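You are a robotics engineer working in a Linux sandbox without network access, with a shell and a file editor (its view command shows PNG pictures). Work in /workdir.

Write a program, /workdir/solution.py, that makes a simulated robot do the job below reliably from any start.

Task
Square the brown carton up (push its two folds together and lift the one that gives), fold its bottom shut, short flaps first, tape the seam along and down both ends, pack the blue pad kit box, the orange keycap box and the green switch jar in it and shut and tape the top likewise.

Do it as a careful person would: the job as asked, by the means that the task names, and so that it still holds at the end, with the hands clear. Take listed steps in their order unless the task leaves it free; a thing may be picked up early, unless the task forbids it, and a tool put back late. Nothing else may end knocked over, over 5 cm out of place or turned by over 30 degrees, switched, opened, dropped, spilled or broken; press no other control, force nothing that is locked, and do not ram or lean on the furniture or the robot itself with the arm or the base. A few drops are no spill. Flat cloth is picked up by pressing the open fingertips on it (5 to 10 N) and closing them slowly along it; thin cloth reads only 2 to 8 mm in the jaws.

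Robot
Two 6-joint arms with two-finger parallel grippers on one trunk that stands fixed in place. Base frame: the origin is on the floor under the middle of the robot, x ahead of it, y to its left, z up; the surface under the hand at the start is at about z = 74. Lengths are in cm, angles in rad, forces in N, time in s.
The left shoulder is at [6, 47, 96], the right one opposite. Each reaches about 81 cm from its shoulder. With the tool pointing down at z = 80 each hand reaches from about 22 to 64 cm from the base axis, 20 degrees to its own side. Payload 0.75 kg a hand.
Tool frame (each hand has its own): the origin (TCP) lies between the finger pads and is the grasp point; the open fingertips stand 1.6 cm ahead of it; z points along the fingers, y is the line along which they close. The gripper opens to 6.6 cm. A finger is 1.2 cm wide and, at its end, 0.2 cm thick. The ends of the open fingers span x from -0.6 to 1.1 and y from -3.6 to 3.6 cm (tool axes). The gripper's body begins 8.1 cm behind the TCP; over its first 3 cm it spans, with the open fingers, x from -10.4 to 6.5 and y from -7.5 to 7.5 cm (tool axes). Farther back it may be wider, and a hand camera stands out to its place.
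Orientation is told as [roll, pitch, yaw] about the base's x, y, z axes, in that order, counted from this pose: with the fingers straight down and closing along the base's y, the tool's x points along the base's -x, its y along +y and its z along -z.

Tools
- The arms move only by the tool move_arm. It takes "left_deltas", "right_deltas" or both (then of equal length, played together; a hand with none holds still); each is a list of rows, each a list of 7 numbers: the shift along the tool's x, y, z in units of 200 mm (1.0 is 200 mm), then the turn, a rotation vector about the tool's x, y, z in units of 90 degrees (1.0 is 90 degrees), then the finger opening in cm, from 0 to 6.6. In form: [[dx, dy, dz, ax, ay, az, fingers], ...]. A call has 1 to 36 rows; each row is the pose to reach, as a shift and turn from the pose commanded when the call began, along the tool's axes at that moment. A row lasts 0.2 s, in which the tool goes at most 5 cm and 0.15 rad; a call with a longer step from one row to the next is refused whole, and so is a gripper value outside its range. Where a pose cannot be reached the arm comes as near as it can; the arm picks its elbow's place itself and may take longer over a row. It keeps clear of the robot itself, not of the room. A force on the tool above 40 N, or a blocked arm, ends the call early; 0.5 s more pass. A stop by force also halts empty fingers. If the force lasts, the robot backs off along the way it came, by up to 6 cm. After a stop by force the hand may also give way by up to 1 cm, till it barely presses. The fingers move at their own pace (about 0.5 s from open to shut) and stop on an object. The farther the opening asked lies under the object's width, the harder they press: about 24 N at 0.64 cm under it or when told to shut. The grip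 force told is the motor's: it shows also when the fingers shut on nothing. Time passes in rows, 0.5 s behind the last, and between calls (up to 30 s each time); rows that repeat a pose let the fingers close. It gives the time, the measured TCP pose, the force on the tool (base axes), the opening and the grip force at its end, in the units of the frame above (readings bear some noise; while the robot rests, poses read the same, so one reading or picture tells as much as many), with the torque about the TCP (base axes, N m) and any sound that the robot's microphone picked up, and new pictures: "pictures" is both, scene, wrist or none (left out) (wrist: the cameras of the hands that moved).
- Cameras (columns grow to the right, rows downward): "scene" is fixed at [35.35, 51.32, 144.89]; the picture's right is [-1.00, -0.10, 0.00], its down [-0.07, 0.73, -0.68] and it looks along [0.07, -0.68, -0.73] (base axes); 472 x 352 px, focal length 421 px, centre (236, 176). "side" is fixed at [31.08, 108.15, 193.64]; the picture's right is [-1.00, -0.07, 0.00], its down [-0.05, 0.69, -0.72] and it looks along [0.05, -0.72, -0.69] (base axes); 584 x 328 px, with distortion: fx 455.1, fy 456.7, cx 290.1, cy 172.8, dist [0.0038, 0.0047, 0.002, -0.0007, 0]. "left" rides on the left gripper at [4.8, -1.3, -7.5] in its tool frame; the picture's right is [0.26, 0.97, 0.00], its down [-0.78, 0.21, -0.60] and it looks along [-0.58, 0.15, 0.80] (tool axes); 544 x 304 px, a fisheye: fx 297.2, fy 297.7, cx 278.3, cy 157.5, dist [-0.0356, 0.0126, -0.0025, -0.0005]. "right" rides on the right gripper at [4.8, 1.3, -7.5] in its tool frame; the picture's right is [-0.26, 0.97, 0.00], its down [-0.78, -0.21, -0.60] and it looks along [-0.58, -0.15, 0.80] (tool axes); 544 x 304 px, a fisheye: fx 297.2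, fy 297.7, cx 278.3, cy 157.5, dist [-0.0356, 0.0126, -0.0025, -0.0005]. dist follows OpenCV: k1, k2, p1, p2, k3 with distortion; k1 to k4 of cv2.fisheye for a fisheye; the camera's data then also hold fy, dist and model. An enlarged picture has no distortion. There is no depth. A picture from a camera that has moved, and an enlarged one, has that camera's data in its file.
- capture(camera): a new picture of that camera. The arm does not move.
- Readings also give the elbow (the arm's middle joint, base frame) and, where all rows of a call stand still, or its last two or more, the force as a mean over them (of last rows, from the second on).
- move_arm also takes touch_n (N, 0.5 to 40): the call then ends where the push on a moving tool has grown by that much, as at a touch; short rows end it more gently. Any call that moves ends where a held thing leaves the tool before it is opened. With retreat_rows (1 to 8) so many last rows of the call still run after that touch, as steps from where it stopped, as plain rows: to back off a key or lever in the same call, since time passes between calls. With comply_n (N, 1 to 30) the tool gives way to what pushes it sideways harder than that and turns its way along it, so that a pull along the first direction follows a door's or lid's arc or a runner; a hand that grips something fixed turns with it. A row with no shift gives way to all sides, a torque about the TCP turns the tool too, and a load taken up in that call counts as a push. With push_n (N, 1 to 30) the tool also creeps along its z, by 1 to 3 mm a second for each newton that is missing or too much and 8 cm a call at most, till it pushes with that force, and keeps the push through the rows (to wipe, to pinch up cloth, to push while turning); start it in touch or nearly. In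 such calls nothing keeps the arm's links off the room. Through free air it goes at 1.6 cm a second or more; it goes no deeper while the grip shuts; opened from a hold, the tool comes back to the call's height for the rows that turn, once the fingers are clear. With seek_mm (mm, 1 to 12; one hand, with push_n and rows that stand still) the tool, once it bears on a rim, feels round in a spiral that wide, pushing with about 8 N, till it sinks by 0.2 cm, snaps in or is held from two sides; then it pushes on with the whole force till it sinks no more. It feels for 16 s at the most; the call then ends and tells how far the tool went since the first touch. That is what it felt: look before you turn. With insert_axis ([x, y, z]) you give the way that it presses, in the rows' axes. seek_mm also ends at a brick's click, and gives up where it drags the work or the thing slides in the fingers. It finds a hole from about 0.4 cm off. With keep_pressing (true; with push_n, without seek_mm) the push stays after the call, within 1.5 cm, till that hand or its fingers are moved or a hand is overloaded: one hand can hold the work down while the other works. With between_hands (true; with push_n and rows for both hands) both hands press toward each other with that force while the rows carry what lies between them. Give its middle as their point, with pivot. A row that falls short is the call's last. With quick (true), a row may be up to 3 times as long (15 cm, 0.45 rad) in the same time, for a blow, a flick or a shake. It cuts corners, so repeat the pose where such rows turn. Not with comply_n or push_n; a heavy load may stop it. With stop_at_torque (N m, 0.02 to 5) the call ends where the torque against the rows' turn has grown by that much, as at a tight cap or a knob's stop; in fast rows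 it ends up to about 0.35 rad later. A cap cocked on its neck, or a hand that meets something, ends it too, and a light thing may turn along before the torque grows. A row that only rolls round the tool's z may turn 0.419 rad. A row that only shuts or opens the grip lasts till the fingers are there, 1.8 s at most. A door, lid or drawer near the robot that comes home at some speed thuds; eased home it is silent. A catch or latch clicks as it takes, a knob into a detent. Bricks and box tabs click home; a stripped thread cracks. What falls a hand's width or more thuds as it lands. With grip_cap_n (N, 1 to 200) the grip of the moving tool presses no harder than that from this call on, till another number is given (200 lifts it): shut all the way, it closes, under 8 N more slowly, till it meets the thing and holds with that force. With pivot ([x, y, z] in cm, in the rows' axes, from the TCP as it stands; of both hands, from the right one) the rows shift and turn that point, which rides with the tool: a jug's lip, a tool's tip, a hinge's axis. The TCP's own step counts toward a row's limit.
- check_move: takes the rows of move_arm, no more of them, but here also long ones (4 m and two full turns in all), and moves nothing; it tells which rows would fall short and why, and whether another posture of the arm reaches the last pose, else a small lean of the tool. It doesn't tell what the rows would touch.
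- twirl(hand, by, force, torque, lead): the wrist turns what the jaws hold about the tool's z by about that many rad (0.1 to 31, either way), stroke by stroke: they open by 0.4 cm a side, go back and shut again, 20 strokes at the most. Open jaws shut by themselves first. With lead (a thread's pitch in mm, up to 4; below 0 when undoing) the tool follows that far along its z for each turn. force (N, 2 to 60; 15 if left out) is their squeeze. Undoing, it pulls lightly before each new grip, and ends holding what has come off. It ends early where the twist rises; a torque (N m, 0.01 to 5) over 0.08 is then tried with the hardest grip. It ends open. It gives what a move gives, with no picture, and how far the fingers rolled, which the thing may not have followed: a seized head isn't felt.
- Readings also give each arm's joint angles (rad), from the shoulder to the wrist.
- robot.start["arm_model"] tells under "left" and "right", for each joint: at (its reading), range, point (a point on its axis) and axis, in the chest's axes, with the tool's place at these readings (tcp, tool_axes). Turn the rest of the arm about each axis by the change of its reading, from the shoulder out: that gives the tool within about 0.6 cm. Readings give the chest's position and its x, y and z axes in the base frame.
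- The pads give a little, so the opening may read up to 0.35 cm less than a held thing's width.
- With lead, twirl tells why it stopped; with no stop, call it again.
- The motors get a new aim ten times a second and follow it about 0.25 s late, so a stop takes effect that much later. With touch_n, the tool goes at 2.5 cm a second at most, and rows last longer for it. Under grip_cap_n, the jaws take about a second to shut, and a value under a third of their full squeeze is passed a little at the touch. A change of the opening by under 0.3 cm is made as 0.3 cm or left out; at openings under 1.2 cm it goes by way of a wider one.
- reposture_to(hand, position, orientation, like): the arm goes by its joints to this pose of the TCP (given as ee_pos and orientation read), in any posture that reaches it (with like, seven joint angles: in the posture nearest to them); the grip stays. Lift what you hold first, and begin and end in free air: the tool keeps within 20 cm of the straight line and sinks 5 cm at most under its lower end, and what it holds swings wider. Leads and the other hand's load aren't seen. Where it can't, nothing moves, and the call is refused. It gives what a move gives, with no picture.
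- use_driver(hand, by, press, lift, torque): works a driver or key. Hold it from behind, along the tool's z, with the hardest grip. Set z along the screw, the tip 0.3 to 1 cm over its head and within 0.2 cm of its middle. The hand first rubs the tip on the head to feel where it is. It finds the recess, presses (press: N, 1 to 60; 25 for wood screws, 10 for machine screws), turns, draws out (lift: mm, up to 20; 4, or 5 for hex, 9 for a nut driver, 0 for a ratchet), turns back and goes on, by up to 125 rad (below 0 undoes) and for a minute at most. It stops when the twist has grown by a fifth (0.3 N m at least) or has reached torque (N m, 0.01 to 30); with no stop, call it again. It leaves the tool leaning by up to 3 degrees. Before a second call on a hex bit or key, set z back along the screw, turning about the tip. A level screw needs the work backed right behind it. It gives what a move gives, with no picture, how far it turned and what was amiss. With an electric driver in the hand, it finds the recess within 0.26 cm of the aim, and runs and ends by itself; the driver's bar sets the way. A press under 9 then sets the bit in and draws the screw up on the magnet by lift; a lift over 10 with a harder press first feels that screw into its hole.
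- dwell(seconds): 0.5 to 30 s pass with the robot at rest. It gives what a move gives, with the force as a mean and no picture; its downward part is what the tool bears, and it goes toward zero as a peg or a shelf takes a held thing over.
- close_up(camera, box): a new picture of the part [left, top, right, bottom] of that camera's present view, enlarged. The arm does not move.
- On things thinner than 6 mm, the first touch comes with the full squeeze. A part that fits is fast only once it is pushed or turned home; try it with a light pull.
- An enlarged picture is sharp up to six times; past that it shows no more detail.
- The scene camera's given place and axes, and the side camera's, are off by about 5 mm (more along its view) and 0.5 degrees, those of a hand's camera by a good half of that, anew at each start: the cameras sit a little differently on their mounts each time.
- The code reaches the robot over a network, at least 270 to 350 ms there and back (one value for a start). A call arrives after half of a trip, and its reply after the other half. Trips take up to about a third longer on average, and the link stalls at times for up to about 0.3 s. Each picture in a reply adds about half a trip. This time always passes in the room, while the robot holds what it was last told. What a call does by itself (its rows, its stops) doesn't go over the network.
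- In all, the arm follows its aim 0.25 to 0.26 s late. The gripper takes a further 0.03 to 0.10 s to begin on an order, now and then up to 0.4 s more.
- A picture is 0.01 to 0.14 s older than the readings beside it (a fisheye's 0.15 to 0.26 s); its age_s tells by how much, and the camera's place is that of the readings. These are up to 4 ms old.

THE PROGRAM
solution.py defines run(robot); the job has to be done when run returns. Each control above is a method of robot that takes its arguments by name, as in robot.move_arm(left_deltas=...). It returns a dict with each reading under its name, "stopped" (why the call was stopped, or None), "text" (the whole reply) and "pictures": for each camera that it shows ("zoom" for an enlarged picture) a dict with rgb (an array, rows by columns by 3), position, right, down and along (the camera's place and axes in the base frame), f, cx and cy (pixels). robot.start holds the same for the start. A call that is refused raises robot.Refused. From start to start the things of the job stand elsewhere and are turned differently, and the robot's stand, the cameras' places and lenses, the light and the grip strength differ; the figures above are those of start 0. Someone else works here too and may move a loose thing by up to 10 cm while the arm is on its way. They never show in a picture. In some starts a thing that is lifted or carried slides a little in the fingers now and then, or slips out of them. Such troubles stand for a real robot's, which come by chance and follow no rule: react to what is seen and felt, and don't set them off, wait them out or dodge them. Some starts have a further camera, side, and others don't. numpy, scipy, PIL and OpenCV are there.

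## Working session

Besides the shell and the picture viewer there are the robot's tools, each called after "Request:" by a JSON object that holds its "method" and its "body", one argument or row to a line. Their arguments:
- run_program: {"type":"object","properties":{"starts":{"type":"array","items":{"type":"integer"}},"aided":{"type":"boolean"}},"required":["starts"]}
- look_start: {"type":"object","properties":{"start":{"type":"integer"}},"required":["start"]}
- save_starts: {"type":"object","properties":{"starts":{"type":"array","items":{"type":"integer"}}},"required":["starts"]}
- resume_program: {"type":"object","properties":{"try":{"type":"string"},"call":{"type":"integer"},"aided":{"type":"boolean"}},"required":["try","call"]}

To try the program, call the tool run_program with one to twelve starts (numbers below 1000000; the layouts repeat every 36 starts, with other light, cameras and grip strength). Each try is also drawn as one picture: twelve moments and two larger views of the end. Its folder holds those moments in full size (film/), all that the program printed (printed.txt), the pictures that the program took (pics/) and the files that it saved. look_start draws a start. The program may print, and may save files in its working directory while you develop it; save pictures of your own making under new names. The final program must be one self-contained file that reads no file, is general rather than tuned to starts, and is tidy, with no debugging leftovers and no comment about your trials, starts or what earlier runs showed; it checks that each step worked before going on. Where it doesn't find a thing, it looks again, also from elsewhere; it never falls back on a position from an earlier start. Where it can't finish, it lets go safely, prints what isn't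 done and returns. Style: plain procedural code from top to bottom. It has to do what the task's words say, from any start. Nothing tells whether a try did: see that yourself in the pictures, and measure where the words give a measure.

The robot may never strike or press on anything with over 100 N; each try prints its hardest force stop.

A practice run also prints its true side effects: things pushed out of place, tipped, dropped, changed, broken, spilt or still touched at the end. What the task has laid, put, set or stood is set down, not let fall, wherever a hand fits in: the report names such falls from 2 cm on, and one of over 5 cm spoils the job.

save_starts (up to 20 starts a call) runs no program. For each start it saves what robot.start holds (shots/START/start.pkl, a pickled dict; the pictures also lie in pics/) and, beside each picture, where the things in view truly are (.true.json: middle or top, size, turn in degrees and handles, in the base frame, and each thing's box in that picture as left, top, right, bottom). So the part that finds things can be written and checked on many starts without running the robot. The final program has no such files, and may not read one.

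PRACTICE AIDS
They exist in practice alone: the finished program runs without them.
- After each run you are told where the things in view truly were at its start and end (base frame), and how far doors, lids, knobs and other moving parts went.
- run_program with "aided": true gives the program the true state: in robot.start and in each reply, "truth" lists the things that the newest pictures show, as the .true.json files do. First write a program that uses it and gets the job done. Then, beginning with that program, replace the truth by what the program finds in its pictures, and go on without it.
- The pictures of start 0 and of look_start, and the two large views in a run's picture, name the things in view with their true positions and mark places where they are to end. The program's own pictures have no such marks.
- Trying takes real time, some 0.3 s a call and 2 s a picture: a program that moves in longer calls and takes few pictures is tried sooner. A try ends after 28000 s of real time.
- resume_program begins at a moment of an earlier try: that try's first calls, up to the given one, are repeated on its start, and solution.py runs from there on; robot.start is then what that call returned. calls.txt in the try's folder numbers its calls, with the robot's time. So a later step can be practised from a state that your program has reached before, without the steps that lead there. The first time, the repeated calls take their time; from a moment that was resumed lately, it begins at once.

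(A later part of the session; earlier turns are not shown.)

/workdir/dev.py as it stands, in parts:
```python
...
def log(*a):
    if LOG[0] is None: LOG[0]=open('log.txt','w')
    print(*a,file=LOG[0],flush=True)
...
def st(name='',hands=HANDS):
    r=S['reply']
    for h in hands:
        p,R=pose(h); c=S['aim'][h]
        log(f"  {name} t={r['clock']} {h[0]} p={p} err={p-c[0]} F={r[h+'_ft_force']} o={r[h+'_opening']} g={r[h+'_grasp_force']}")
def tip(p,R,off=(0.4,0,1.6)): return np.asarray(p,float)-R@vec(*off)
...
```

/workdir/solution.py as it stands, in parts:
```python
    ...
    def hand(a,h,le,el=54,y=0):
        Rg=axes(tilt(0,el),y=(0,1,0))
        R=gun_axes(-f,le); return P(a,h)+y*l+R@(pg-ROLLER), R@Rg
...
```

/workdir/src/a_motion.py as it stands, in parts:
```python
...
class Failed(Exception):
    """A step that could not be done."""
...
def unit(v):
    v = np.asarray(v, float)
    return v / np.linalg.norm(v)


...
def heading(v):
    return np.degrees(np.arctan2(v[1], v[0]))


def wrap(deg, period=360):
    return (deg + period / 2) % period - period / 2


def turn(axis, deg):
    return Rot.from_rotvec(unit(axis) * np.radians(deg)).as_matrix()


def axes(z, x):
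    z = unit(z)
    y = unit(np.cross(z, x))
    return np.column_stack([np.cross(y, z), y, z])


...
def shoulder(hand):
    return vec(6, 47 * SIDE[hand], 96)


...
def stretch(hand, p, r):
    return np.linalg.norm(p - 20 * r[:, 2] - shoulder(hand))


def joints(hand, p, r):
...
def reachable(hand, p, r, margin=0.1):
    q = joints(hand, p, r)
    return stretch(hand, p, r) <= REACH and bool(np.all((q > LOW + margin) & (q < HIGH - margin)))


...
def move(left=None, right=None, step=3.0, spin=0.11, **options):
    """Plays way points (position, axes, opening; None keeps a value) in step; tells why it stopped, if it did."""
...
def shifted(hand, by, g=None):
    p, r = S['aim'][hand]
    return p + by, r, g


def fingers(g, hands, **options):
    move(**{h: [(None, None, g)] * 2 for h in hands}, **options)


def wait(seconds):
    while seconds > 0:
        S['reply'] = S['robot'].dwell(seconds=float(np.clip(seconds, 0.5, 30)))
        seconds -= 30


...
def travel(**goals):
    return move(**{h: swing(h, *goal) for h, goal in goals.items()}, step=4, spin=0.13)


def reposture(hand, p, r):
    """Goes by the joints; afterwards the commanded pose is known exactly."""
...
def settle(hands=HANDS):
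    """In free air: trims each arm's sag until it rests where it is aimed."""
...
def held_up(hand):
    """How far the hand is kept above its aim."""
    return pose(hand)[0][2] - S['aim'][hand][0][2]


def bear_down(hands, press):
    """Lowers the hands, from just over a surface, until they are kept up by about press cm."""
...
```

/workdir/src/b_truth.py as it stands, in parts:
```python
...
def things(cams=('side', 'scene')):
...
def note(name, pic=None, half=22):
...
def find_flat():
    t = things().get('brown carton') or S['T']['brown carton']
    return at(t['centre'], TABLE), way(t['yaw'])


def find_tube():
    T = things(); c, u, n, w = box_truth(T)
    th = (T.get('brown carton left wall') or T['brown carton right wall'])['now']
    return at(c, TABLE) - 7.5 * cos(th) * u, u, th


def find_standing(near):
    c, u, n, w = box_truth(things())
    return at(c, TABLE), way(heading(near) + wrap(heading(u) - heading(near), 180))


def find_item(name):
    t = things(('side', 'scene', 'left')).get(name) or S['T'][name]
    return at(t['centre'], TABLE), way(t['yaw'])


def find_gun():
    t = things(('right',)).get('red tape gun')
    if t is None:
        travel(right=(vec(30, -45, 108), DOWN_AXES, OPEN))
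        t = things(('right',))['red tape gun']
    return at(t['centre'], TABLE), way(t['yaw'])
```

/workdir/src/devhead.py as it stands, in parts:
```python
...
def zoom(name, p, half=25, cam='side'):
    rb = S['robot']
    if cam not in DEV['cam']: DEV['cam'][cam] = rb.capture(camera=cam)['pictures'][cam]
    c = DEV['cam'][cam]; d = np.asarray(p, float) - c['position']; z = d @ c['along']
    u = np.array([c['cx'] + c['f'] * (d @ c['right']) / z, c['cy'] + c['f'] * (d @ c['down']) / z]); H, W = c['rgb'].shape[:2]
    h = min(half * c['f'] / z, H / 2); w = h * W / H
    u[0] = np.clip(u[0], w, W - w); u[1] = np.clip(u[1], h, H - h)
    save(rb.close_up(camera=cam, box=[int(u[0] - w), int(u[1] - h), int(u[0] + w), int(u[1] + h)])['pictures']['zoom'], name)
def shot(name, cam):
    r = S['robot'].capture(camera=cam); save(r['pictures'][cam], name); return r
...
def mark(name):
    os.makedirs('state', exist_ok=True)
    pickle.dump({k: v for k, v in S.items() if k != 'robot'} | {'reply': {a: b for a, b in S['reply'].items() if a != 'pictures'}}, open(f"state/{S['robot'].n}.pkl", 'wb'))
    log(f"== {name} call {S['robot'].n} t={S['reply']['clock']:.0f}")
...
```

```bash
cd /workdir && tail -n 14 runs/026*/solution.py; cut -c1-140 runs/026*/log.txt | grep -v "^   t=" | tail -14; tail -n 8 runs/027*/solution.py; cut -c1-150 runs/031*/log.txt | tail -32 | grep -v " r p="
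```

```text
        g=4; return (tip(q,R,(0.4,side*g/2,1.6)),R,g)
    B=lambda *a:dict(left=[H(1,*x) for x in a],right=[H(-1,*x) for x in a])
    move(**B((-8,12,40,'y')))
    for name,h,le,mode in (('end',-3,85,'y'),('end20',-3,70,'y'),('pad',6,20,'p')):
        move(**B((-4,10 if mode=='p' else h,le,mode),(-2,10 if mode=='p' else h,le,mode),(-2,h,le,mode))); settle(); Z(name)
        u0=u
        for d in (-.3,0.2,.7,1.2,2,3)[:6 if mode=='p' else 4]:
            move(**B((d,h,le,mode)),step=1); r=trb(f'{name} {d}')
            if np.linalg.norm(r[1]-u0)>0.07: break
        st('')
        if mode!='p':
            move(**B((d,h+2,le,mode)),step=1); trb('lift'); move(**B((d,h,le,mode)),step=1)
            move(**B((-3,h,le,mode))); c,u=look('free')
    Z('c')
end 1.2: c=[37.48 -6.15 86.6 ] u=[-0.02 -1.    0.  ] w=[-0. -0. -1.] baB=-0 baT=3 frB=0 frT=-1 leB=-0 leT=1 leW=93 riB=-0 riT=-0 
lift: c=[37.38 -6.93 88.01] u=[-0.03 -1.    0.04] w=[-0.   -0.04 -1.  ] baB=-0 baT=1 frB=0 frT=-1 leB=-0 leT=1 leW=100 riB=-0 riT=-0 
free: c=[36.88 -6.75 86.6 ] u=[-0.02 -1.    0.  ] w=[-0. -0. -1.] baB=-0 baT=1 frB=0 frT=0 leB=-0 leT=1 leW=99 riB=-0 riT=-0 
end20 -0.3: c=[36.88 -6.75 86.6 ] u=[-0.02 -1.    0.  ] w=[-0. -0. -1.] baB=-0 baT=1 frB=0 frT=0 leB=-0 leT=1 leW=99 riB=-0 riT=-0 
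end20 0.2: c=[36.76 -6.61 86.6 ] u=[-0.08 -1.    0.  ] w=[-0. -0. -1.] baB=-0 baT=1 frB=0 frT=0 leB=-0 leT=1 leW=98 riB=-0 riT=-0 
end20 0.7: c=[35.7  -8.08 86.6 ] u=[-0.31 -0.95  0.  ] w=[-0. -0. -1.] baB=-0 baT=1 frB=0 frT=0 leB=-0 leT=1 leW=110 riB=-0 riT=-0 
lift: c=[35.58 -8.25 86.6 ] u=[-0.32 -0.95  0.  ] w=[-0. -0. -1.] baB=-0 baT=1 frB=0 frT=0 leB=-0 leT=1 leW=110 riB=-0 riT=-0 
free: c=[35.87 -6.87 86.6 ] u=[-0.23 -0.97  0.  ] w=[-0. -0. -1.] baB=-0 baT=1 frB=0 frT=0 leB=-0 leT=1 leW=98 riB=-0 riT=-0 
pad -0.3: c=[35.87 -6.77 86.6 ] u=[-0.23 -0.97  0.  ] w=[-0. -0. -1.] baB=-0 baT=1 frB=0 frT=0 leB=-0 leT=1 leW=98 riB=0 riT=-0 
pad 0.2: c=[36.06 -6.44 86.6 ] u=[-0.24 -0.97  0.  ] w=[-0. -0. -1.] baB=-0 baT=1 frB=0 frT=0 leB=2 leT=1 leW=96 riB=2 riT=-0 
pad 0.7: c=[36.26 -6.14 86.7 ] u=[-0.24 -0.97  0.  ] w=[-0. -0. -1.] baB=-0 baT=1 frB=0 frT=0 leB=6 leT=1 leW=95 riB=4 riT=-0 
pad 1.2: c=[36.36 -6.04 86.6 ] u=[-0.24 -0.97  0.  ] w=[-0. -0. -1.] baB=-0 baT=1 frB=0 frT=0 leB=9 leT=1 leW=94 riB=8 riT=-0 
pad 2: c=[36.54 -6.02 86.6 ] u=[-0.25 -0.97  0.  ] w=[-0. -0. -1.] baB=-0 baT=1 frB=0 frT=0 leB=13 leT=1 leW=93 riB=13 riT=-0 
pad 3: c=[36.74 -5.92 86.7 ] u=[-0.25 -0.97  0.  ] w=[-0. -0. -1.] baB=-0 baT=1 frB=0 frT=0 leB=19 leT=1 leW=91 riB=21 riT=-0 
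    B=lambda *a:dict(left=[H(1,*x) for x in a],right=[H(-1,*x) for x in a])
    move(**B((40,6.2,4)),step=1); trb(40); move(**B((55,6,4),(70,5.5,2)),step=1); trb(70); st(''); Z(70)
    for al in (90,105,115,125):
        move(**B((al,4.7,0),(al,4.7,0),(al,4.7,0)),step=1); trb(al); st('')
        if al in (90,125): Z(al)
        move(**B((55,5.5,0)),step=1.5); trb('  released')
    move(**B((20,11,0))); trb('end'); Z('end')
    mark('shorts')
s: c=[36.42 -5.04 86.6 ] u=[-0.2  -0.98  0.  ] w=[-0. -0. -1.] baB=-0 baT=0 frB=0 frT=1 leB=95 leT=1 leW=87 riB=95 riT=-0 
pinch: c=[36.22 -5.04 86.75] u=[-0.2  -0.98  0.  ] w=[ 0.02 -0.   -1.  ] baB=-0 baT=0 frB=0 frT=1 leB=90 leT=1 leW=87 riB=89 riT=-0 
yawed: c=[35.98 -2.72 86.82] u=[ 1.   -0.01  0.  ] w=[-0.   -0.01 -1.  ] baB=-0 baT=0 frB=-1 frT=0 leB=90 leT=1 leW=87 riB=89 riT=-0 
free: c=[35.98 -2.82 86.6 ] u=[ 1.   -0.01  0.  ] w=[-0. -0. -1.] baB=-0 baT=0 frB=-1 frT=0 leB=89 leT=1 leW=87 riB=88 riT=-0 
== along x after call 299
(10, 6.5, 4, 30): c=[36.4  -2.72 86.6 ] u=[1. 0. 0.] w=[-0. -0. -1.] baB=8 baT=0 frB=8 frT=0 leB=89 leT=1 leW=87 riB=88 riT=-0 
   t=420.9 l p=[ 36.88   3.58 100.47] err=[ 0.45  0.62 -0.18] F=[-7.0, 11.9, -3.2] o=4.07 g=1.6
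(25, 6.3, 4, 35): c=[36.5  -2.82 86.6 ] u=[1. 0. 0.] w=[-0. -0. -1.] baB=22 baT=0 frB=21 frT=0 leB=89 leT=1 leW=87 riB=88 riT=-0 
   t=423.3 l p=[ 37.07   2.25 100.22] err=[0.65 0.64 0.1 ] F=[1.5, 2.6, 6.9] o=4.03 g=0.5
(40, 6, 3, 40): c=[36.5  -2.82 86.6 ] u=[1. 0. 0.] w=[-0. -0. -1.] baB=38 baT=1 frB=36 frT=0 leB=89 leT=1 leW=87 riB=88 riT=-0 
   t=426.1 l p=[37.13  1.25 99.3 ] err=[0.72 0.28 0.49] F=[4.6, -3.8, 9.1] o=2.96 g=0.1
(60, 5.5, 2, 42): c=[36.5  -2.72 86.6 ] u=[1. 0. 0.] w=[-0. -0. -1.] baB=54 baT=1 frB=52 frT=1 leB=89 leT=1 leW=87 riB=89 riT=-0 
   t=428.6 l p=[37.18  0.55 97.67] err=[0.77 0.14 0.96] F=[1.3, -1.3, 9.0] o=1.86 g=0.0
(75, 5, 0, 42): c=[36.5  -2.62 86.6 ] u=[1. 0. 0.] w=[-0. -0. -1.] baB=68 baT=2 frB=66 frT=3 leB=89 leT=1 leW=87 riB=89 riT=-0 
   t=431.5 l p=[36.97  0.87 95.69] err=[ 0.55 -0.14  1.07] F=[2.0, -1.6, 9.1] o=0.0 g=22.6
(92, 4.7, 0, 42): c=[36.5  -2.62 86.6 ] u=[1. 0. 0.] w=[-0. -0. -1.] baB=83 baT=2 frB=79 frT=3 leB=89 leT=1 leW=87 riB=90 riT=-0 
   t=433.6 l p=[36.9   0.82 94.18] err=[ 0.48 -0.22  1.01] F=[2.4, -3.5, 9.1] o=0.0 g=23.0
(98, 4.7, 0, 42): c=[36.5  -2.62 86.6 ] u=[1. 0. 0.] w=[-0. -0. -1.] baB=89 baT=2 frB=84 frT=3 leB=90 leT=1 leW=87 riB=90 riT=-0 
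   t=436.1 l p=[36.88  0.88 93.61] err=[ 0.46 -0.16  0.93] F=[1.7, -4.3, 7.7] o=0.0 g=22.4
== longs after call 330
released: c=[36.4  -2.62 86.6 ] u=[1. 0. 0.] w=[-0. -0. -1.] baB=53 baT=2 frB=51 frT=2 leB=89 leT=1 leW=88 riB=89 riT=-0 
== released after call 335
```

```bash
cd /workdir && cat > src/c_job.py <<'E'


# ---------------------------------------------------------------- the things

LENGTH, WIDTH, WALL, FLAP, BOARD = 22.0, 15.0, 10.1, 7.7, 0.35
ITEMS = {'orange keycap box': (12.0, 4.8, 2.6), 'blue pad kit box': (13.0, 5.4, 3.8), 'green switch jar': (5.0, 5.0, 4.5)}
BOTTOM_PLACE = (vec(34.5, -6.0, TABLE), way(-22), TABLE + FLAP + WALL + BOARD)
TOP_PLACE = (vec(33.5, -2.0, TABLE), way(-24), TABLE + WALL + 2 * BOARD + 0.1)
GUN_GRIP, GUN_ROLLER, GUN_STOP = vec(-5.3, -1.75, 0), vec(14.1, -5.0, 0), 28.0


def rest(*hands):
    for h in hands:
        p, r = S['aim'][h]
        if p[2] < 103:
            move(**{h: (at(p, 104), r)})
    goals = {h: (vec(27, 30 * SIDE[h] - 3, 108), axes(-UP, way(150 * SIDE[h])), OPEN) for h in hands}
    travel(**goals)
    for h in hands:
        reposture(h, *goals[h][:2])


# ---------------------------------------------------------------- the three things to pack

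def item_grasp(name, p, along, pitches=(0,)):
    """The most natural pose of the left hand that takes the thing across its width."""
    length, width, height = ITEMS[name]
    natural = heading(shoulder('left') - p)
    ways = [heading(along), heading(along) + 180] if length > width else natural + np.arange(0, 360, 30)
    for pitch in pitches:
        for az in sorted(ways, key=lambda a: abs(wrap(a - natural))):
            r = axes(-UP, way(az))
            r = turn(r[:, 1], -pitch) @ r
            tcp = at(p, TABLE + max(height - 2.2, 0.8)) - 1.6 * r[:, 2] - 0.4 * way(az)
            if reachable('left', tcp, r) and reachable('left', tcp + 7 * UP, r):
                return tcp, r
    return None


def take_item(name, pitches=(0,)):
    p, along = find_item(name)
    tcp, r = item_grasp(name, p, along, pitches)
    travel(left=(tcp + 8 * UP, r, OPEN))
    settle(['left'])
    move(left=(tcp, r), step=1.5)
    fingers(0, ['left'], grip_cap_n=12)
    move(left=(tcp + 8 * UP, r), step=2)
    st('took ' + name, ['left'])  #dev
    return p, along, tcp, r


def outline(c, u, a0, a1, b0, b1):
    n = np.cross(UP, u)
    return np.array([(c + a * u + b * n)[:2] for a, b in ((a0, b0), (a1, b0), (a1, b1), (a0, b1))])


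def item_outline(name, p, along, more=0.0):
    a, b = ITEMS[name][0] / 2, ITEMS[name][1] / 2 + more
    return outline(p, along, -a, a, -b, b)


def clearance(shapes):
    """A map, two cells to the cm, of the distance from these outlines (below zero inside them)."""
    free = np.ones((200, 300), np.uint8)
    for shape in shapes:
        cv2.fillConvexPoly(free, cv2.convexHull(np.round((shape + (0, 75))[:, ::-1] * 2).astype(np.int32)), 0)
    return (cv2.distanceTransform(free, cv2.DIST_L2, 5) - cv2.distanceTransform(1 - free, cv2.DIST_L2, 5)) / 2


def least(field, shape):
    t = np.linspace(0, 1, 8)[:, None, None]
    cells = np.round((shape * t + np.roll(shape, 1, 0) * (1 - t) + (0, 75)).reshape(-1, 2) * 2).astype(int)
    return field[np.clip(cells[:, 0], 0, 199), np.clip(cells[:, 1], 0, 299)].min()


def work_room(c, u, goal):
    """The outlines that the carton and the hands will sweep."""
    right = way(-90)
    zones = [np.vstack([outline(c, u, -11.5, 26.5, -13, 13), outline(goal, right, -11.5, 26.5, -13, 13)]),
             outline(goal, right, -17, 26, -13.5, 13.5), outline(goal, right, -26.5, 0, -3.5, 3.5)]
    for place, f, _ in (BOTTOM_PLACE, TOP_PLACE):
        zones += [outline(place, f, -15, 19, -10, 10), outline(place, f, -3.5, 3.5, 0, 23)]
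    return zones


def clear_room(c, u, goal):
    """Sets aside the things that are in the carton's way or too far off to be packed from where they are."""
    needed = clearance(work_room(c, u, goal))
    for name in list(ITEMS) * 2:
        places = {n: find_item(n) for n in ITEMS}
        p, along = places[name]
        now = least(needed, item_outline(name, p, along)) if item_grasp(name, p, along) else -99
        if now > 0.5:
            continue
        taken = clearance([item_outline(n, *places[n], 0.5) for n in ITEMS if n != name] + clutter() + [outline(c, u, -11, 26, -13, 13)])
        spots = []
        for x in np.arange(24, 60, 1.0):
            for y in np.arange(8, 44, 1.0):
                for az in (0, 45, 90, 135):
                    q = vec(x, y, TABLE)
                    room = least(taken, item_outline(name, q, way(az), 1.0))
                    if room > 1:
                        free = least(needed, item_outline(name, q, way(az)))
                        spots.append((min(free, 2) + 0.5 * min(room, 2.5) - 0.02 * np.linalg.norm(q - p), free, q, way(az)))
        spots.sort(key=lambda s: -s[0])
        spot = next((s for s in spots if item_grasp(name, s[2], s[3])), None)
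        log('aside', name, p, round(now, 1), spot)  #dev
        if spot is None or spot[1] < now + 0.5:
            continue
        p, along, tcp, r = take_item(name, (0, 10, -10, 20, -20, 30, -30, 40, -40))
        turns = [turn(UP, heading(spot[3]) - heading(along) + k) for k in (0, 180)]
        ends = [(spot[2] + m @ (tcp - p), m @ r) for m in turns]
        tcp, r = min(ends, key=lambda e: abs(joints('left', *e)[5]) + 10 * (not reachable('left', *e)))
        travel(left=(tcp + 8 * UP, r))
        settle(['left'])
        move(left=(tcp - 0.1 * UP, r), step=1.2)
        fingers(OPEN, ['left'], grip_cap_n=200)
        move(left=(tcp + 10 * UP, r))


def pack(name, c, f):
    """Lowers the thing onto the carton's floor, the hand leaning so that it clears the walls."""
    l = np.cross(UP, f)
    length, width, height = ITEMS[name]
    a, b, x, lean = {'orange keycap box': (-2.3, -3.4, -f, -15 * l), 'blue pad kit box': (-2.3, 3.2, -f, 15 * l),
                     'green switch jar': (7.0, 0.0, f, 15 * f)}[name]
    p, _, tcp, r = take_item(name)
    inside = r.T @ (at(p, TABLE) - tcp)
    r = turn(np.cross(lean, UP), 15) @ axes(-UP, x)
    foot = at(c + a * f + b * l, TABLE + 2 * BOARD + width / 2 * sin(15))
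    low = foot - r @ inside
    over = low - 1.5 * unit(lean) + 21.5 * UP
    move(left=(at(tcp, over[2]), None))
    travel(left=(over, r))
    settle(['left'])
    move(left=[(low - 1.2 * unit(lean) + 9 * UP, r), (low + 1.5 * UP, r)], step=1.5)
    st('in', ['left'])  #dev
    move(left=(low - 0.1 * UP, r), step=0.6)
    st('down', ['left']); note('down', True, 16)  #dev
    fingers(min(OPEN, width + 1.0), ['left'], grip_cap_n=200)
    move(left=[(low - 5 * r[:, 2], r), (low - 1.5 * unit(lean) + 9 * UP, r), (over, r)], step=2)


# ---------------------------------------------------------------- squaring the carton

def drag(c, u, goal):
    """Slides the flat carton under the fingertips of both hands until it lies square before the robot at goal."""
    spots = {'left': vec(-7, -8, 0), 'right': vec(20, -5, 0)}
    hands = {}
    for h in HANDS:
        out = unit(at(c + turn(UP, heading(u)) @ spots[h] - shoulder(h), 0))
        hands[h] = axes(tan(22) * out - UP, SIDE[h] * np.cross(out, UP))
    yaw = wrap(-90 - heading(u))

    def touch(t, z):
        return {h: tip(at(c + t * (goal - c) + turn(UP, heading(u) + t * yaw) @ spots[h], z[h]), hands[h], 0) for h in HANDS}

    travel(**touch(0, dict.fromkeys(HANDS, TABLE + 7)))
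    settle()
    move(**touch(0, dict.fromkeys(HANDS, TABLE + 0.8)), step=1.5)
    bear_down(HANDS, 0.45)
    st('press')  #dev
    z = {h: (S['aim'][h][0] + hands[h] @ vec(0.4, 0, 1.6))[2] for h in HANDS}
    path = [touch(t, z) for t in (0.25, 0.5, 0.75, 1)]
    move(**{h: [p[h] for p in path] for h in HANDS}, step=1)
    move(**{h: shifted(h, 8 * UP) for h in HANDS})


def square(c, u, angle=0.0):
    """The left hand stops the left fold; the right pushes the right fold against it, lifts it and bends it past square."""
    n = np.cross(UP, u)
    left_fold, hinge = c - LENGTH / 2 * u, c + LENGTH / 2 * u
    fork, lift = 1.3, dict.fromkeys(HANDS, 0.0)
    right = axes(-tan(30) * u - UP, -n)

    def stop(push, height=0.0, lean=32):
        return tip(left_fold + push * u + (height + lift['left']) * UP, axes(tan(lean) * u - UP, -n), 0)

    def corner(p):
        return tip(p + lift['right'] * UP, right, fork, np.sign(right[2, 1]) * (fork / 2 + 0.2))

    def arc(deg, push=0.0, press=0.0):
        return corner(hinge + ((WIDTH - press) * cos(deg) - push) * u + (BOARD + (WIDTH - press) * sin(deg)) * UP)

    def edge(out, height):
        return corner(hinge + (WIDTH + out) * u + height * UP)

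    travel(left=stop(-2, 7), right=edge(2, 8))
    settle()
    move(left=stop(-2, 0.0), right=edge(2, 0.8), step=1.5)
    bear_down(HANDS, 0.4)
    st('table')  #dev
    lift['left'] = S['aim']['left'][0][2] + held_up('left') - stop(0)[0][2]
    lift['right'] = S['aim']['right'][0][2] + held_up('right') - edge(0, 0.75)[0][2]
    log('lift', lift)  #dev
    move(left=stop(0.3, -0.4), right=edge(-0.8, 0.45), step=0.5)
    move(left=[stop(p, -0.4) for p in (0.8, 1.4, 2.0)], right=[edge(-p, 2.4) for p in (1.0, 1.6, 2.2)], step=0.3)
    st('pop'); note('pop')  #dev
    steps = ((14, 2.0, 32), (22, 1.6, 32), (35, 1.0, 35), (50, 0.5, 40), (70, 0.3, 43), (84, 0.2, 43))
    move(left=[stop(min(p, 1.5), -0.4, lean) for _, p, lean in steps], right=[arc(a, p, a / 200) for a, p, _ in steps], step=0.7)
    move(right=arc(89, 0.1, 1.0), step=0.5)
    st('89'); note('89')  #dev
    move(left=[stop(-6, 3, 43), stop(-16, 18, 43)])
    move(right=[arc(a, 0, 1.0) for a in range(92, 135, 6)], step=1)
    st('134'); note('134')  #dev
    wait(6)
    move(right=[arc(a, 0, 0.3) for a in range(128, 85, -6)], step=1.2)
    move(right=shifted('right', 3 * u + 4 * UP))


def stand_up(c, u, angle):
    """Takes the lying tube by its upper wall and stands it bottom up on the work place."""
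    w = np.cross(UP, u)
    r = axes(w, u)
    middle = c + 7.5 * cos(angle) * u + (BOARD + 7.5 * sin(angle)) * UP
    edge = c + 15 * cos(angle) * u + (BOARD * 1.5 + 15 * sin(angle)) * UP - (WALL / 2 + FLAP) * w
    travel(right=(at(c, 101) - 5 * w + 12 * u, axes(-UP, u - w), 5))
    move(right=[(edge - 2 * w + 5 * UP, r), (edge - 2 * w + 1.5 * UP, r), (edge + 2 * w, r)])
    move(right=(edge + 8.6 * w, r), step=1.5)
    fingers(0, ['right'])
    st('pinch', ['right'])  #dev
    place, f, _ = BOTTOM_PLACE
    via, yaw = vec(34, -10, TABLE), wrap(heading(-f) - heading(u))

    def carry(p, height, pitch, spin=0.0):
        m = turn(UP, spin) @ turn(-u, pitch)
        return at(p, TABLE + height) + m @ (edge + 8.6 * w - middle), m @ r

    path = [carry(middle + t * (via - middle), h, a) for t, h, a in ((0, 9.9, 0), (0.4, 13.9, 15), (0.8, 15.9, 35), (1, 16.4, 55), (1, 16.2, 75), (1, 15.4, 90))]
    move(right=path + [carry(via + t * (place - via), 15.4, 90, t * yaw) for t in (0.33, 0.66, 1)], step=2)
    move(right=carry(place, WALL / 2 + FLAP - 0.3, 90, yaw), step=0.7)
    fingers(3, ['right'])
    move(right=shifted('right', 13 * UP))


# ---------------------------------------------------------------- flaps

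def flap_poses(c, f, top, long, steps):
    """Paths of both hands on two opposite flaps. Steps: angle, radius, opening, lean inward, lean toward the shoulder, rise."""
    paths = {}
    for h in HANDS:
        inward = -SIDE[h] * np.cross(UP, f) if long else SIDE[h] * f
        x = -f if long else SIDE[h] * np.cross(UP, f)
        hinge = at(c, top - BOARD * (1 if long else 2)) - (WIDTH if long else LENGTH) / 2 * inward
        paths[h] = []
        for angle, radius, g, lean, back, rise in steps:
            r = axes(tan(lean) * inward - tan(back) * x - UP, x)
            p = hinge + (radius * sin(angle) - BOARD * cos(angle)) * inward + (radius * cos(angle) + BOARD * sin(angle) + rise) * UP
            paths[h].append(tip(p, r, g, -np.sign(r[:, 1] @ inward) * g / 2))
    return paths


def flap_moves(c, f, top, long, steps, step=1.0):
    return move(**flap_poses(c, f, top, long, steps), step=step)


def flap_approach(c, f, top, long, first):
    travel(**{h: path[0] for h, path in flap_poses(c, f, top, long, [(*first, 5)]).items()})
    settle()
    flap_moves(c, f, top, long, [(*first, 0)], 1.5)


def fold_shorts(c, f, top, bend, seconds):
    """Folds the short flaps in and creases them, bent past flat, so that they stay down."""
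    flap_approach(c, f, top, False, (-20, 6.5, 5, 14, 12))
    flap_moves(c, f, top, False, [(5, 6.5, 4, 18, 12, 0), (30, 6.3, 4, 20, 12, 0), (55, 6, 4, 20, 12, 0), (70, 5.5, 2, 20, 10, 0), (90, 4.5, 0, 18, 8, 0)])
    st('90'); note('s90')  #dev
    flap_moves(c, f, top, False, [(120, 4.3, 0, 12, 5, 0), (bend, 4.3, 0, 10, 4, 0)])
    st('over'); note('over', True, 18)  #dev
    wait(seconds)
    flap_moves(c, f, top, False, [(120, 4.3, 0, 12, 5, 0), (90, 4.5, 0, 12, 8, 0), (60, 5, 0, 12, 12, 0), (60, 5, 0, 12, 12, 9)], 2)


def fold_longs(c, f, top, start):
    flap_approach(c, f, top, True, (start - 20, 6.5, 5, 12, 10))
    flap_moves(c, f, top, True, [(5, 6.5, 4, 25, 10, 0), (25, 6.3, 4, 33, 8, 0), (40, 6, 3, 40, 5, 0), (60, 5.5, 2, 42, 0, 0)])
    note('l60')  #dev
    flap_moves(c, f, top, True, [(75, 5, 0, 42, 0, 0), (102, 4.7, 0, 42, 0, 0)])
    st('longs'); note('longs', True, 18)  #dev
    wait(20)
    flap_moves(c, f, top, True, [(60, 5.5, 0, 42, 0, 0), (40, 6, 0, 42, 0, 0), (40, 6, 0, 42, 0, 6)], 1.5)


def spread_longs(c, f, top):
    """Bends the long flaps outward to make room for the hand."""
    flap_approach(c, f, top, True, (-14, 6.5, 3.5, 5, 10))
    flap_moves(c, f, top, True, [(-14, 6.0, 1.2, 5, 10, 0), (-35, 6.3, 2, -5, 10, 0), (-65, 6.8, 3, -10, 10, 0)])
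    st('spread'); note('spread', True, 18)  #dev
    flap_moves(c, f, top, True, [(-45, 6.5, 3.5, -5, 10, 0), (-45, 6.5, 3.5, -5, 10, 7)], 1.5)


# ---------------------------------------------------------------- taping

def gun_path(c, nose):
    """From the lying gun's handle up to where it hangs in the fingers, swung nose down against the hand."""
    tcp = at(c, TABLE + 2.9) + turn(UP, heading(nose)) @ GUN_GRIP
    options = sorted(((yaw, roll) for yaw in range(-6, 7, 2) for roll in range(-6, 7, 2)), key=np.linalg.norm)
    for yaw, roll in options:
        r = turn(UP, yaw) @ turn(nose, roll) @ axes(-UP, nose)
        path = [(at(tcp + 5 * (a / 62) ** 2 * nose, TABLE + 20.85 * sin(a + 8)), r) for a in (0, 15, 30, 45, 62)]
        path.append((path[-1][0] + 4 * UP, r))
        rolls = [joints('right', *p)[5] for p in path + [(tcp + 9 * UP, r)]]
        if np.ptp(rolls) < 1 and np.abs(rolls).max() < HIGH[5] - 0.06:
            return path
    raise Failed('the tape gun is out of reach')


def gun_pose(c, f, top, a, h, lean):
    """The right hand's pose that has the roller a along the seam and h over it, the gun leaning toward the robot."""
    l = np.cross(UP, f)
    gun = turn(l, -lean) @ np.column_stack([-UP, f, -l])
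    r = gun @ axes(vec(cos(GUN_STOP), 0, -sin(GUN_STOP)), vec(sin(GUN_STOP), 0, cos(GUN_STOP)))
    m = turn(f, S['gun'][1])
    return at(c, top + h) + a * f + S['gun'][0] + m @ gun @ (GUN_GRIP - GUN_ROLLER), m @ r


def take_gun():
    c, nose = find_gun()
    path = gun_path(c, nose)
    travel(right=(path[0][0] + 9 * UP, path[0][1], 5))
    settle(['right'])
    move(right=path[0], step=1.5)
    fingers(0, ['right'], grip_cap_n=10)
    st('gun', ['right'])  #dev
    move(right=path[1:], step=1.5)
    fingers(0, ['right'], grip_cap_n=200)
    st('gun up', ['right']); zoom('gunup', path[-1][0] - 8 * UP, 22)  #dev
    S['gun'] = (np.zeros(3), 0.0)
    return path


def return_gun(path):
    travel(right=(path[-1][0] + 5 * UP, path[-1][1]))
    move(right=path[-1])
    fingers(0, ['right'], grip_cap_n=10)
    move(right=path[-2::-1], step=1.2)
    fingers(5, ['right'], grip_cap_n=200)
    move(right=shifted('right', 9 * UP))
    log(things(('right', 'side')).get('red tape gun'))  #dev


def hold_seam(c, f, top):
    """The left hand's open fingers press both long flaps shut near the robot."""
    r = axes(tan(25) * f - UP, -f)
    spot = at(c, top) - 6.5 * f
    travel(left=tip(spot + 9 * UP, r, OPEN))
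    settle(['left'])
    move(left=[tip(spot + 5 * UP, r, OPEN), tip(spot + UP, r, OPEN), tip(spot - 0.6 * UP, r, 4)], step=1)
    move(left=tip(spot - 1.5 * UP, r, 4), step=0.5)


def tape(c, f, top):
    """One strip: up the far wall, along the seam and down the near wall."""
    l = np.cross(UP, f)

    def roll(steps, step):
        return move(right=[gun_pose(c, f, top, *s) for s in steps], step=step, spin=0.05)

    p, r = gun_pose(c, f, top, 15.5, 2.5, 5)
    move(right=shifted('right', 5 * UP))
    travel(right=(at(p - 26 * l - 3 * f, 106), r))
    move(right=[(p - 14 * l, r), (p, r)])
    settle(['right'])
    gun_note('hover', c, f, top, True); mark('hover')  #dev
    roll([(15.5, -6.3, 5)], 2)
    roll([(9.3, -6.3, 5)], 0.6)
    gun_note('wall', c, f, top)  #dev
    roll([(9.3, -1, 5), (10, 0.5, 5), (10, 0.8, 8), (9.3, -0.4, 10), (8.5, -1.2, 10)], 0.3)
    roll([(3.5, -1.2, 10)], 0.5)
    gun_note('mid', c, f, top)  #dev
    side = axes(-tan(30) * l - UP, -f)
    spot = at(c, top) + 3 * f + 6 * l
    move(left=[shifted('left', 3.5 * UP), tip(spot - 9 * f + 2 * l + 3 * UP, side, 0), tip(spot + 2 * UP, side), tip(spot - 0.8 * UP, side)], step=1.5)
    roll([(-10.3, -1.2, 10)], 0.5)
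    gun_note('end', c, f, top); mark('end')  #dev
    roll([(-11, -1.2, 25), (-11.5, -1.2, 42), (-11.5, -2, 42), (-10.3, -2.5, 42)], 0.3)
    gun_note('corner', c, f, top)  #dev
    roll([(-9.8, -3.5, 42), (-9.8, -7, 42)], 0.3)
    gun_note('near', c, f, top)  #dev
    roll([(-15, -6, 42), (-17, 0, 35), (-15, 8, 20)], 1)
    move(left=shifted('left', 3 * l + 8 * UP))
    gun_note('off', c, f, top); mark('taped')  #dev
    p, r = gun_pose(c, f, top, 0, 6, 0)
    move(right=[(p - 4 * l, r), (at(p - 26 * l + 12 * f, 108), r)])


def close_end(place, bend, seconds, spread):
    _, f, top = place
    c, f = find_standing(f)
    fold_shorts(c, f, top, bend, seconds)
    note('shorts'); mark('shorts')  #dev
    c, f = find_standing(f)
    fold_longs(c, f, top, spread)
    note('released'); mark('longs')  #dev
    c, f = find_standing(f)
    rest('right')
    hold_seam(c, f, top)
    st('hold', ['left']); note('hold', True, 18); mark('hold')  #dev
    c, f = find_standing(f)
    path = take_gun()
    tape(c, f, top)
    return_gun(path)
    rest(*HANDS)
    note('closed', True, 14); mark('closed')  #dev


def flip(c, f):
    """Takes the carton between the fingertips of both hands by its long walls and turns it over."""
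    grip = FLAP + 1.85
    place, g, _ = TOP_PLACE

    def hands(p, f, out, roll):
        l = np.cross(UP, f)
        return {h: tip(p + SIDE[h] * (WIDTH / 2 + BOARD + out) * l, turn(l, roll) @ axes(-SIDE[h] * l, f), 2.2) for h in HANDS}

    def play(steps, step):
        path = [hands(*s) for s in steps]
        return move(**{h: [p[h] for p in path] for h in HANDS}, step=step, spin=0.09)

    travel(**hands(at(c, TABLE + 20), f, 5, 0))
    play([(at(c, TABLE + grip), f, 2.5, 0)], 2)
    settle()
    play([(at(c, TABLE + grip), f, -1.2, 0)], 0.5)
    st('squeeze'); note('squeeze', True)  #dev
    height = WALL + FLAP + BOARD - grip
    play([(at(c, TABLE + 16.5), f, -1.2, 0)] + [(at(c + t * (place - c), TABLE + 16.5), unit(f + t * (g - f)), -1.2, -180 * t) for t in np.linspace(0.125, 1, 8)], 1.5)
    st('turned'); note('turned', True)  #dev
    play([(at(place, TABLE + height - 0.3), g, -1.2, -180)], 0.8)
    play([(at(place, TABLE + height), g, 2.5, -180), (at(place, TABLE + 24), g, 5, -180)], 2)


def clutter():
    return [np.array([[0, 33], [99, 33], [99, 70], [0, 70]]), np.array([[0, -70], [22.5, -70], [22.5, 70], [0, 70]])]


def gun_note(name, c, f, top, pic=False):  #dev
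    st(name, ['right'])  #dev
    T = things(); g = T.get('red tape gun'); l = np.cross(UP, f)  #dev
    if g:  #dev
        F = np.column_stack([f, l, UP]); gc = F.T @ (vec(*g['centre']) - at(c, top)); d = F.T @ (vec(*g['handles'][0]) - vec(*g['centre']))  #dev
        le = np.degrees(np.arctan2(-d[0], d[2])) - 10.6; side = np.degrees(np.arcsin(d[1] / 9.35))  #dev
        R = turn((1, 0, 0), -side) @ turn((0, 1, 0), -le) @ np.array([[0, 1, 0], [0, 0, -1], [-1, 0, 0.]])  #dev
        log('   lean', round(le, 1), 'side', round(side, 1), 'roller', gc + R @ GUN_ROLLER, g['yaw'], g['tilt'])  #dev
        if pic: S['gun'] = (S['gun'][0] - (gc + R @ GUN_ROLLER)[1] * l, S['gun'][1]) if 0 else S['gun']  #dev
    note(name, True, 20)  #dev
    if pic: shot(name, 'left')  #dev
E
cat > src/d_main.py <<'E'


def run(robot):
    robot = start(robot)
    rest(*HANDS)
    c, u = find_flat()
    gun, nose = find_gun()
    log('flat', c, heading(u), 'gun', gun, heading(nose), {n: (find_item(n)[0], round(heading(find_item(n)[1]))) for n in ITEMS})
    roll = gun + turn(UP, heading(nose)) @ vec(3.55, 0.9, 0)
    goal = vec(37, max(-9, roll[1] + 5.35 + 6 + 26), TABLE)
    clear_room(c, u, goal)
    mark('cleared')
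    drag(c, u, goal)
    c, u = find_flat()
    log('dragged', c, heading(u), goal)
    mark('dragged')
    square(c, u)
    note('squared', True); mark('squared')
    rest('left')
    stand_up(*find_tube())
    note('standing', True); mark('standing')
    close_end(BOTTOM_PLACE, 165, 22, 0)
E
cat > build.py <<'E'
import sys
parts=sys.argv[1:] or ['a_motion','devhead','b_truth','c_job','d_main']
open('/workdir/solution.py','w').write(''.join(open(f'/workdir/src/{p}.py').read() for p in parts))
E
cat > dry.py <<'E'
import sys,os,json,glob; sys.path.insert(0,'/workdir'); os.chdir('/tmp')
import solution as M
from solution import *
DEV['log']=sys.stdout
n=int(sys.argv[1]) if len(sys.argv)>1 else 6
T={t['name']:t for f in glob.glob(f'/workdir/shots/{n}/pics/*.true.json') for t in json.load(open(f))['things']}
class Fake:
    Refused=Exception
    start=pickle.load(open(f'/workdir/shots/{n}/start.pkl','rb'))
    def __getattr__(s,name):
        def f(**k):
            r=dict(S['reply']); r['stopped']=None; r['text']=''; r['truth']=[]
            for h in S['aim']:
                p,R=S['aim'][h]; r[h+'_ee_pos']=list(p); r[h+'_orientation']=list(Rot.from_matrix(R@DOWN_AXES.T).as_euler('xyz'))
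            return r
        return f
for k in ('st','zoom','shot','gun_note','bear_down'): setattr(M,k,lambda *a,**k:None)
M.note=lambda n,*a: None
M.mark=lambda n: print('--',n,S['robot'].n)
M.things=lambda *a:{}
t=T['brown carton']; flat=[at(t['centre'],74),way(t['yaw'])]
M.find_flat=lambda: tuple(flat)
d0=M.drag
def drag(c,u,g): d0(c,u,g); flat[:]=g,way(-90)
M.drag=drag
M.find_tube=lambda:(*flat,90)
M.find_standing=lambda f:(BOTTOM_PLACE if f@BOTTOM_PLACE[1]>0.99999 else TOP_PLACE)[:2]
M.find_item=lambda n:(at(T[n]['centre'],74),way(T[n]['yaw']))
g=T.get('red tape gun') or dict(centre=[t['centre'][0]+2,t['centre'][1]-37,0],yaw=-10)
M.find_gun=lambda:(at(g['centre'],74),way(g['yaw']))
M.run(Fake())
E
cat >> src/d_main.py <<'E'
    flip(*find_standing(BOTTOM_PLACE[1]))
    note('flipped', True); mark('flipped')
    rest(*HANDS)
    spread_longs(*find_standing(TOP_PLACE[1]), TOP_PLACE[2])
    note('spread'); mark('spread')
    rest('right')
    for name in ITEMS:
        pack(name, *find_standing(TOP_PLACE[1]))
    note('packed', True, 14); mark('packed')
    close_end(TOP_PLACE, 140, 70, -30)
E
python3 build.py && python3 dry.py 6
```

```text
flat [47.3 -4.  74. ] -90.0 gun [ 49.3 -41.   74. ] -10.0 {'orange keycap box': (array([49.8, 21. , 74. ]), -90), 'blue pad kit box': (array([37.4, 24. , 74. ]), 142), 'green switch jar': (array([60.3, 19. , 74. ]), -90)}
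aside blue pad kit box [37.4 24.  74. ] -3.1 (np.float64(3.082), np.float32(2.0), array([29., 24., 74.]), array([0., 1., 0.]))
aside green switch jar [60.3 19.  74. ] -99 (np.float64(3.1890409973834872), np.float32(6.999999), array([58., 21., 74.]), array([1., 0., 0.]))
  LIMIT 22 left ['far'] [58.1 21.1 87.9] [0.52, 0.98, 0.6, -0.17, 1.57, 1.62] 59.3
aside blue pad kit box [37.4 24.  74. ] -3.1 (np.float64(3.082), np.float32(2.0), array([29., 24., 74.]), array([0., 1., 0.]))
aside green switch jar [60.3 19.  74. ] -99 (np.float64(3.1890409973834872), np.float32(6.999999), array([58., 21., 74.]), array([1., 0., 0.]))
  LIMIT 38 left ['far'] [58.1 21.1 87.9] [0.52, 0.98, 0.6, -0.17, 1.57, 1.62] 59.3
-- cleared 39
  LIMIT 41 right [5] [ 31.7 -24.   76.3] [0.77, 0.33, 2.41, -1.25, 0.08, 3.02] 27.1
dragged [37.  -3.4 74. ] -90.0 [37.  -3.4 74. ]
-- dragged 43
lift {'left': np.float64(0.0), 'right': np.float64(0.04999999999999716)}
-- squared 54
-- standing 66
-- shorts 72
-- longs 78
-- hold 83
  LIMIT 90 right ['far'] [ 50.3 -12.4 114.3] [0.59, 0.54, 0.58, 0.2, 1.57, -0.57] 59.5
-- hover 91
-- end 98
-- taped 103
None
-- closed 115
-- flipped 122
-- spread 131
  LIMIT 149 left ['far'] [ 36.    4.9 101. ] [1.01, 0.76, 0.59, -0.17, 1.92, 0.46] 59.4
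  LIMIT 150 left ['far'] [31.7  0.6 98.1] [1.14, 0.9, 0.42, -0.21, 1.99, 0.65] 60.2
  LIMIT 153 left ['far'] [32.1 -0.4 92.8] [1.14, 0.93, 0.55, -0.2, 1.84, 0.68] 59.7Traceback (most recent call last):
  File "/workdir/dry.py", line 31, in <module>
    M.run(Fake())
    ~~~~~^^^^^^^^
  File "/workdir/solution.py", line 834, in run
    pack(name, *find_standing(TOP_PLACE[1]))
    ~~~~^^^^^^^^^^^^^^^^^^^^^^^^^^^^^^^^^^^^
  File "/workdir/solution.py", line 485, in pack
    p, _, tcp, r = take_item(name)
                   ~~~~~~~~~^^^^^^
  File "/workdir/solution.py", line 400, in take_item
    tcp, r = item_grasp(name, p, along, pitches)
    ^^^^^^
TypeError: cannot unpack non-iterable NoneType object
```

```bash
cd /workdir && python3 - <<'E'
import re
s=open('src/c_job.py').read()
s=s.replace("""        out = unit(at(c + turn(UP, heading(u)) @ spots[h] - shoulder(h), 0))
        hands[h] = axes(tan(22) * out - UP, SIDE[h] * np.cross(out, UP))
""","""        out = at(c + turn(UP, heading(u)) @ spots[h] - shoulder(h), 0)
        lean = np.clip(3 * (np.linalg.norm(out) - 50), 0, 24)
        hands[h] = axes(tan(lean) * unit(out) - UP, SIDE[h] * np.cross(out, UP))
""")
s=s.replace("spots.append((min(free, 2) + 0.5 * min(room, 2.5) - 0.02 * np.linalg.norm(q - p), free, q, way(az)))",
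"far = max(np.linalg.norm((q - shoulder('left'))[:2]) - 53, 0)\n                        spots.append((min(free, 2) + 0.5 * min(room, 2.5) - 0.3 * far - 0.02 * np.linalg.norm(q - p), free, q, way(az)))")
s=s.replace("turns = [turn(UP, heading(spot[3]) - heading(along) + k) for k in (0, 180)]",
"turns = [turn(UP, heading(spot[3]) - heading(along) + k) for k in range(0, 360, 180 if ITEMS[name][0] > ITEMS[name][1] else 30)]")
s=s.replace("10 * (not reachable('left', *e))","10 * (not reachable('left', e[0] + 8 * UP, e[1]))")
old=s[s.index("    r = turn(np.cross(lean, UP), 15)"):s.index("# ---------------------------------------------------------------- squaring")]
new='''    middle = c + min(a, 3) * f

    def carry(height, share):
        m = turn(np.cross(lean, UP), 15 * share) @ axes(-UP, x)
        foot = at(middle + share * (c + a * f + b * l - middle), TABLE + 2 * BOARD + width / 2 * sin(15) + height)
        return foot - m @ inside, m

    way_in = [carry(19, 0.1), carry(11, 0.3), carry(5, 0.8), carry(1.5, 1)]
    move(left=(at(tcp, way_in[0][0][2]), None))
    travel(left=way_in[0])
    settle(['left'])
    move(left=way_in[1:], step=1.5)
    st('in', ['left'])  #dev
    move(left=carry(-0.1, 1), step=0.6)
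    st('down', ['left']); note('down', True, 16)  #dev
    fingers(min(OPEN, width + 1.0), ['left'], grip_cap_n=200)
    move(left=[carry(3, 1)] + way_in[-2::-1], step=2)


'''
s=s.replace(old,new).replace("(-2.3, -3.4, -f, -15 * l)","(-2.3, -3.4, -f, -l)").replace("(-2.3, 3.2, -f, 15 * l)","(-2.3, 3.2, -f, l)").replace("(7.0, 0.0, f, 15 * f)","(7.0, 0.0, f, f)")
s=s.replace("vec(33.5, -2.0, TABLE), way(-24)","vec(33.5, 0.0, TABLE), way(-27)")
s=s.replace("gun_pose(c, f, top, 15.5, 2.5, 5)","gun_pose(c, f, top, 14.5, 1.5, 8)")
open('src/c_job.py','w').write(s)
s=open('dry.py').read()
s=s.replace("M.mark=lambda n: print('--',n,S['robot'].n)","""ST={}
l0=M.lead
def lead(h,p,r):
    ST.setdefault(h,[]).append(np.r_[joints(h,p,r),stretch(h,p,r)]); return l0(h,p,r)
M.lead=lead
def mark(n):
    print('--',n,*[f"| {h[0]} d{a[:,6].max():.1f} q3 {abs(a[:,3]).max():.2f} q4 {a[:,4].min():.2f}..{a[:,4].max():.2f} q5 {abs(a[:,5]).max():.2f}" for h,a in ((h,np.array(v)) for h,v in sorted(ST.items()))]); ST.clear()
M.mark=mark
t0=M.take_item
def take_item(n,pitches=(0,)):
    o=t0(n,pitches); S['held']=n,o; return o
M.take_item=take_item
f0=M.fingers
def fingers(g,hands,**k):
    f0(g,hands,**k)
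    if g>0 and 'held' in S:
        n,(p,al,tcp,r)=S.pop('held'); p1,r1=S['aim']['left']; m=r1@r.T
        T[n]['centre']=p1+m@(p-tcp); T[n]['yaw']=heading(m@al)
M.fingers=fingers""")
open('dry.py','w').write(s)
E
python3 build.py && python3 dry.py 6
```

```text
flat [47.3 -4.  74. ] -90.0 gun [ 49.3 -41.   74. ] -10.0 {'orange keycap box': (array([49.8, 21. , 74. ]), -90), 'blue pad kit box': (array([37.4, 24. , 74. ]), 142), 'green switch jar': (array([60.3, 19. , 74. ]), -90)}
aside blue pad kit box [37.4 24.  74. ] -4.0 (np.float64(3.082), np.float32(2.0), array([29., 24., 74.]), array([0., 1., 0.]))
aside green switch jar [60.3 19.  74. ] -99 (np.float64(2.82409390706401), np.float32(2.5), array([41., 28., 74.]), array([0., 1., 0.]))
-- cleared | l d58.5 q3 0.01 q4 0.50..1.62 q5 0.78 | r d56.4 q3 0.00 q4 1.57..1.71 q5 0.95
dragged [37.  -3.4 74. ] -90.0 [37.  -3.4 74. ]
-- dragged | l d49.7 q3 0.09 q4 0.51..0.80 q5 1.82 | r d43.5 q3 0.00 q4 0.62..1.57 q5 1.73
lift {'left': np.float64(0.0), 'right': np.float64(0.04999999999999716)}
-- squared | l d43.7 q3 1.51 q4 0.48..0.96 q5 1.65 | r d44.5 q3 1.05 q4 0.60..0.91 q5 1.55
-- standing | l d43.2 q3 0.89 q4 1.01..1.62 q5 0.24 | r d54.3 q3 1.69 q4 0.96..1.63 q5 1.31
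-- shorts | l d56.6 q3 0.16 q4 1.02..1.59 q5 0.82 | r d59.3 q3 0.40 q4 1.35..1.78 q5 1.16
-- longs | l d57.8 q3 0.78 q4 1.06..1.52 q5 0.74 | r d56.8 q3 0.80 q4 0.32..1.62 q5 1.42
-- hold | l d55.6 q3 0.60 q4 1.04..1.34 q5 1.05 | r d40.8 q3 0.37 q4 0.73..1.63 q5 0.89
-- hover | r d57.6 q3 0.37 q4 0.69..1.60 q5 2.87
-- end | l d56.8 q3 0.53 q4 1.01..1.32 q5 1.03 | r d56.9 q3 0.22 q4 1.10..1.36 q5 0.65
-- taped | l d57.5 q3 0.50 q4 1.31..1.45 q5 0.35 | r d57.8 q3 0.89 q4 1.19..1.63 q5 0.56
None
-- closed | l d58.8 q3 0.49 q4 1.51..1.62 q5 0.41 | r d56.7 q3 0.45 q4 0.69..1.63 q5 2.87
  LIMIT 103 right [3] [30.1 -7.5 90.5] [0.96, 0.49, 2.42, 3.0, 1.34, -1.54] 26.9
  LIMIT 104 right [3] [30.1 -7.5 89.8] [0.96, 0.52, 2.41, 3.0, 1.36, -1.54] 27.1
-- flipped | l d48.6 q3 1.74 q4 1.42..1.66 q5 2.38 | r d40.4 q3 3.01 q4 1.16..1.73 q5 1.67
-- spread | l d51.7 q3 1.52 q4 1.07..1.67 q5 0.59 | r d50.2 q3 2.93 q4 0.87..1.63 q5 1.66
  LIMIT 143 left ['far'] [40.8  4.5 99.6] [0.89, 0.77, 0.59, -0.01, 1.76, -1.95] 59.4
  LIMIT 144 left ['far'] [36.1 -1.3 96.9] [1.02, 0.89, 0.46, -0.02, 1.76, -2.6] 60.1
  LIMIT 147 left ['far'] [36.3 -1.4 95. ] [1.02, 0.86, 0.59, -0.02, 1.66, -2.6] 59.4
-- packed | l d60.7 q3 0.28 q4 0.59..1.92 q5 2.60 | r d53.3 q3 0.18 q4 1.56..1.70 q5 1.58
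  LIMIT 148 left ['far'] [35.6 -1.6 98.5] [1.03, 0.94, 0.31, -0.01, 1.85, -2.5] 60.5
-- shorts | l d60.5 q3 0.15 q4 0.67..1.85 q5 2.50 | r d57.7 q3 0.41 q4 1.17..1.62 q5 0.39
-- longs | l d50.0 q3 0.89 q4 0.96..1.20 q5 0.91 | r d55.8 q3 1.14 q4 0.07..1.40 q5 1.75
-- hold | l d49.6 q3 0.68 q4 0.68..1.17 q5 1.10 | r d42.8 q3 0.15 q4 0.45..1.63 q5 1.40
-- hover | r d55.0 q3 0.19 q4 0.69..1.60 q5 2.87
-- end | l d51.7 q3 0.62 q4 0.70..1.13 q5 1.08 | r d54.5 q3 0.29 q4 0.89..1.12 q5 0.47
  LIMIT 186 right ['far'] [ 10.8  11.6 102.7] [1.72, 0.81, 0.6, -0.76, 1.6, 0.39] 59.3
-- taped | l d52.3 q3 0.57 q4 1.13..1.26 q5 0.04 | r d59.7 q3 0.88 q4 1.10..1.63 q5 0.59
None
-- closed | l d56.2 q3 0.53 q4 1.33..1.62 q5 0.24 | r d58.1 q3 0.44 q4 0.69..1.63 q5 2.87
```

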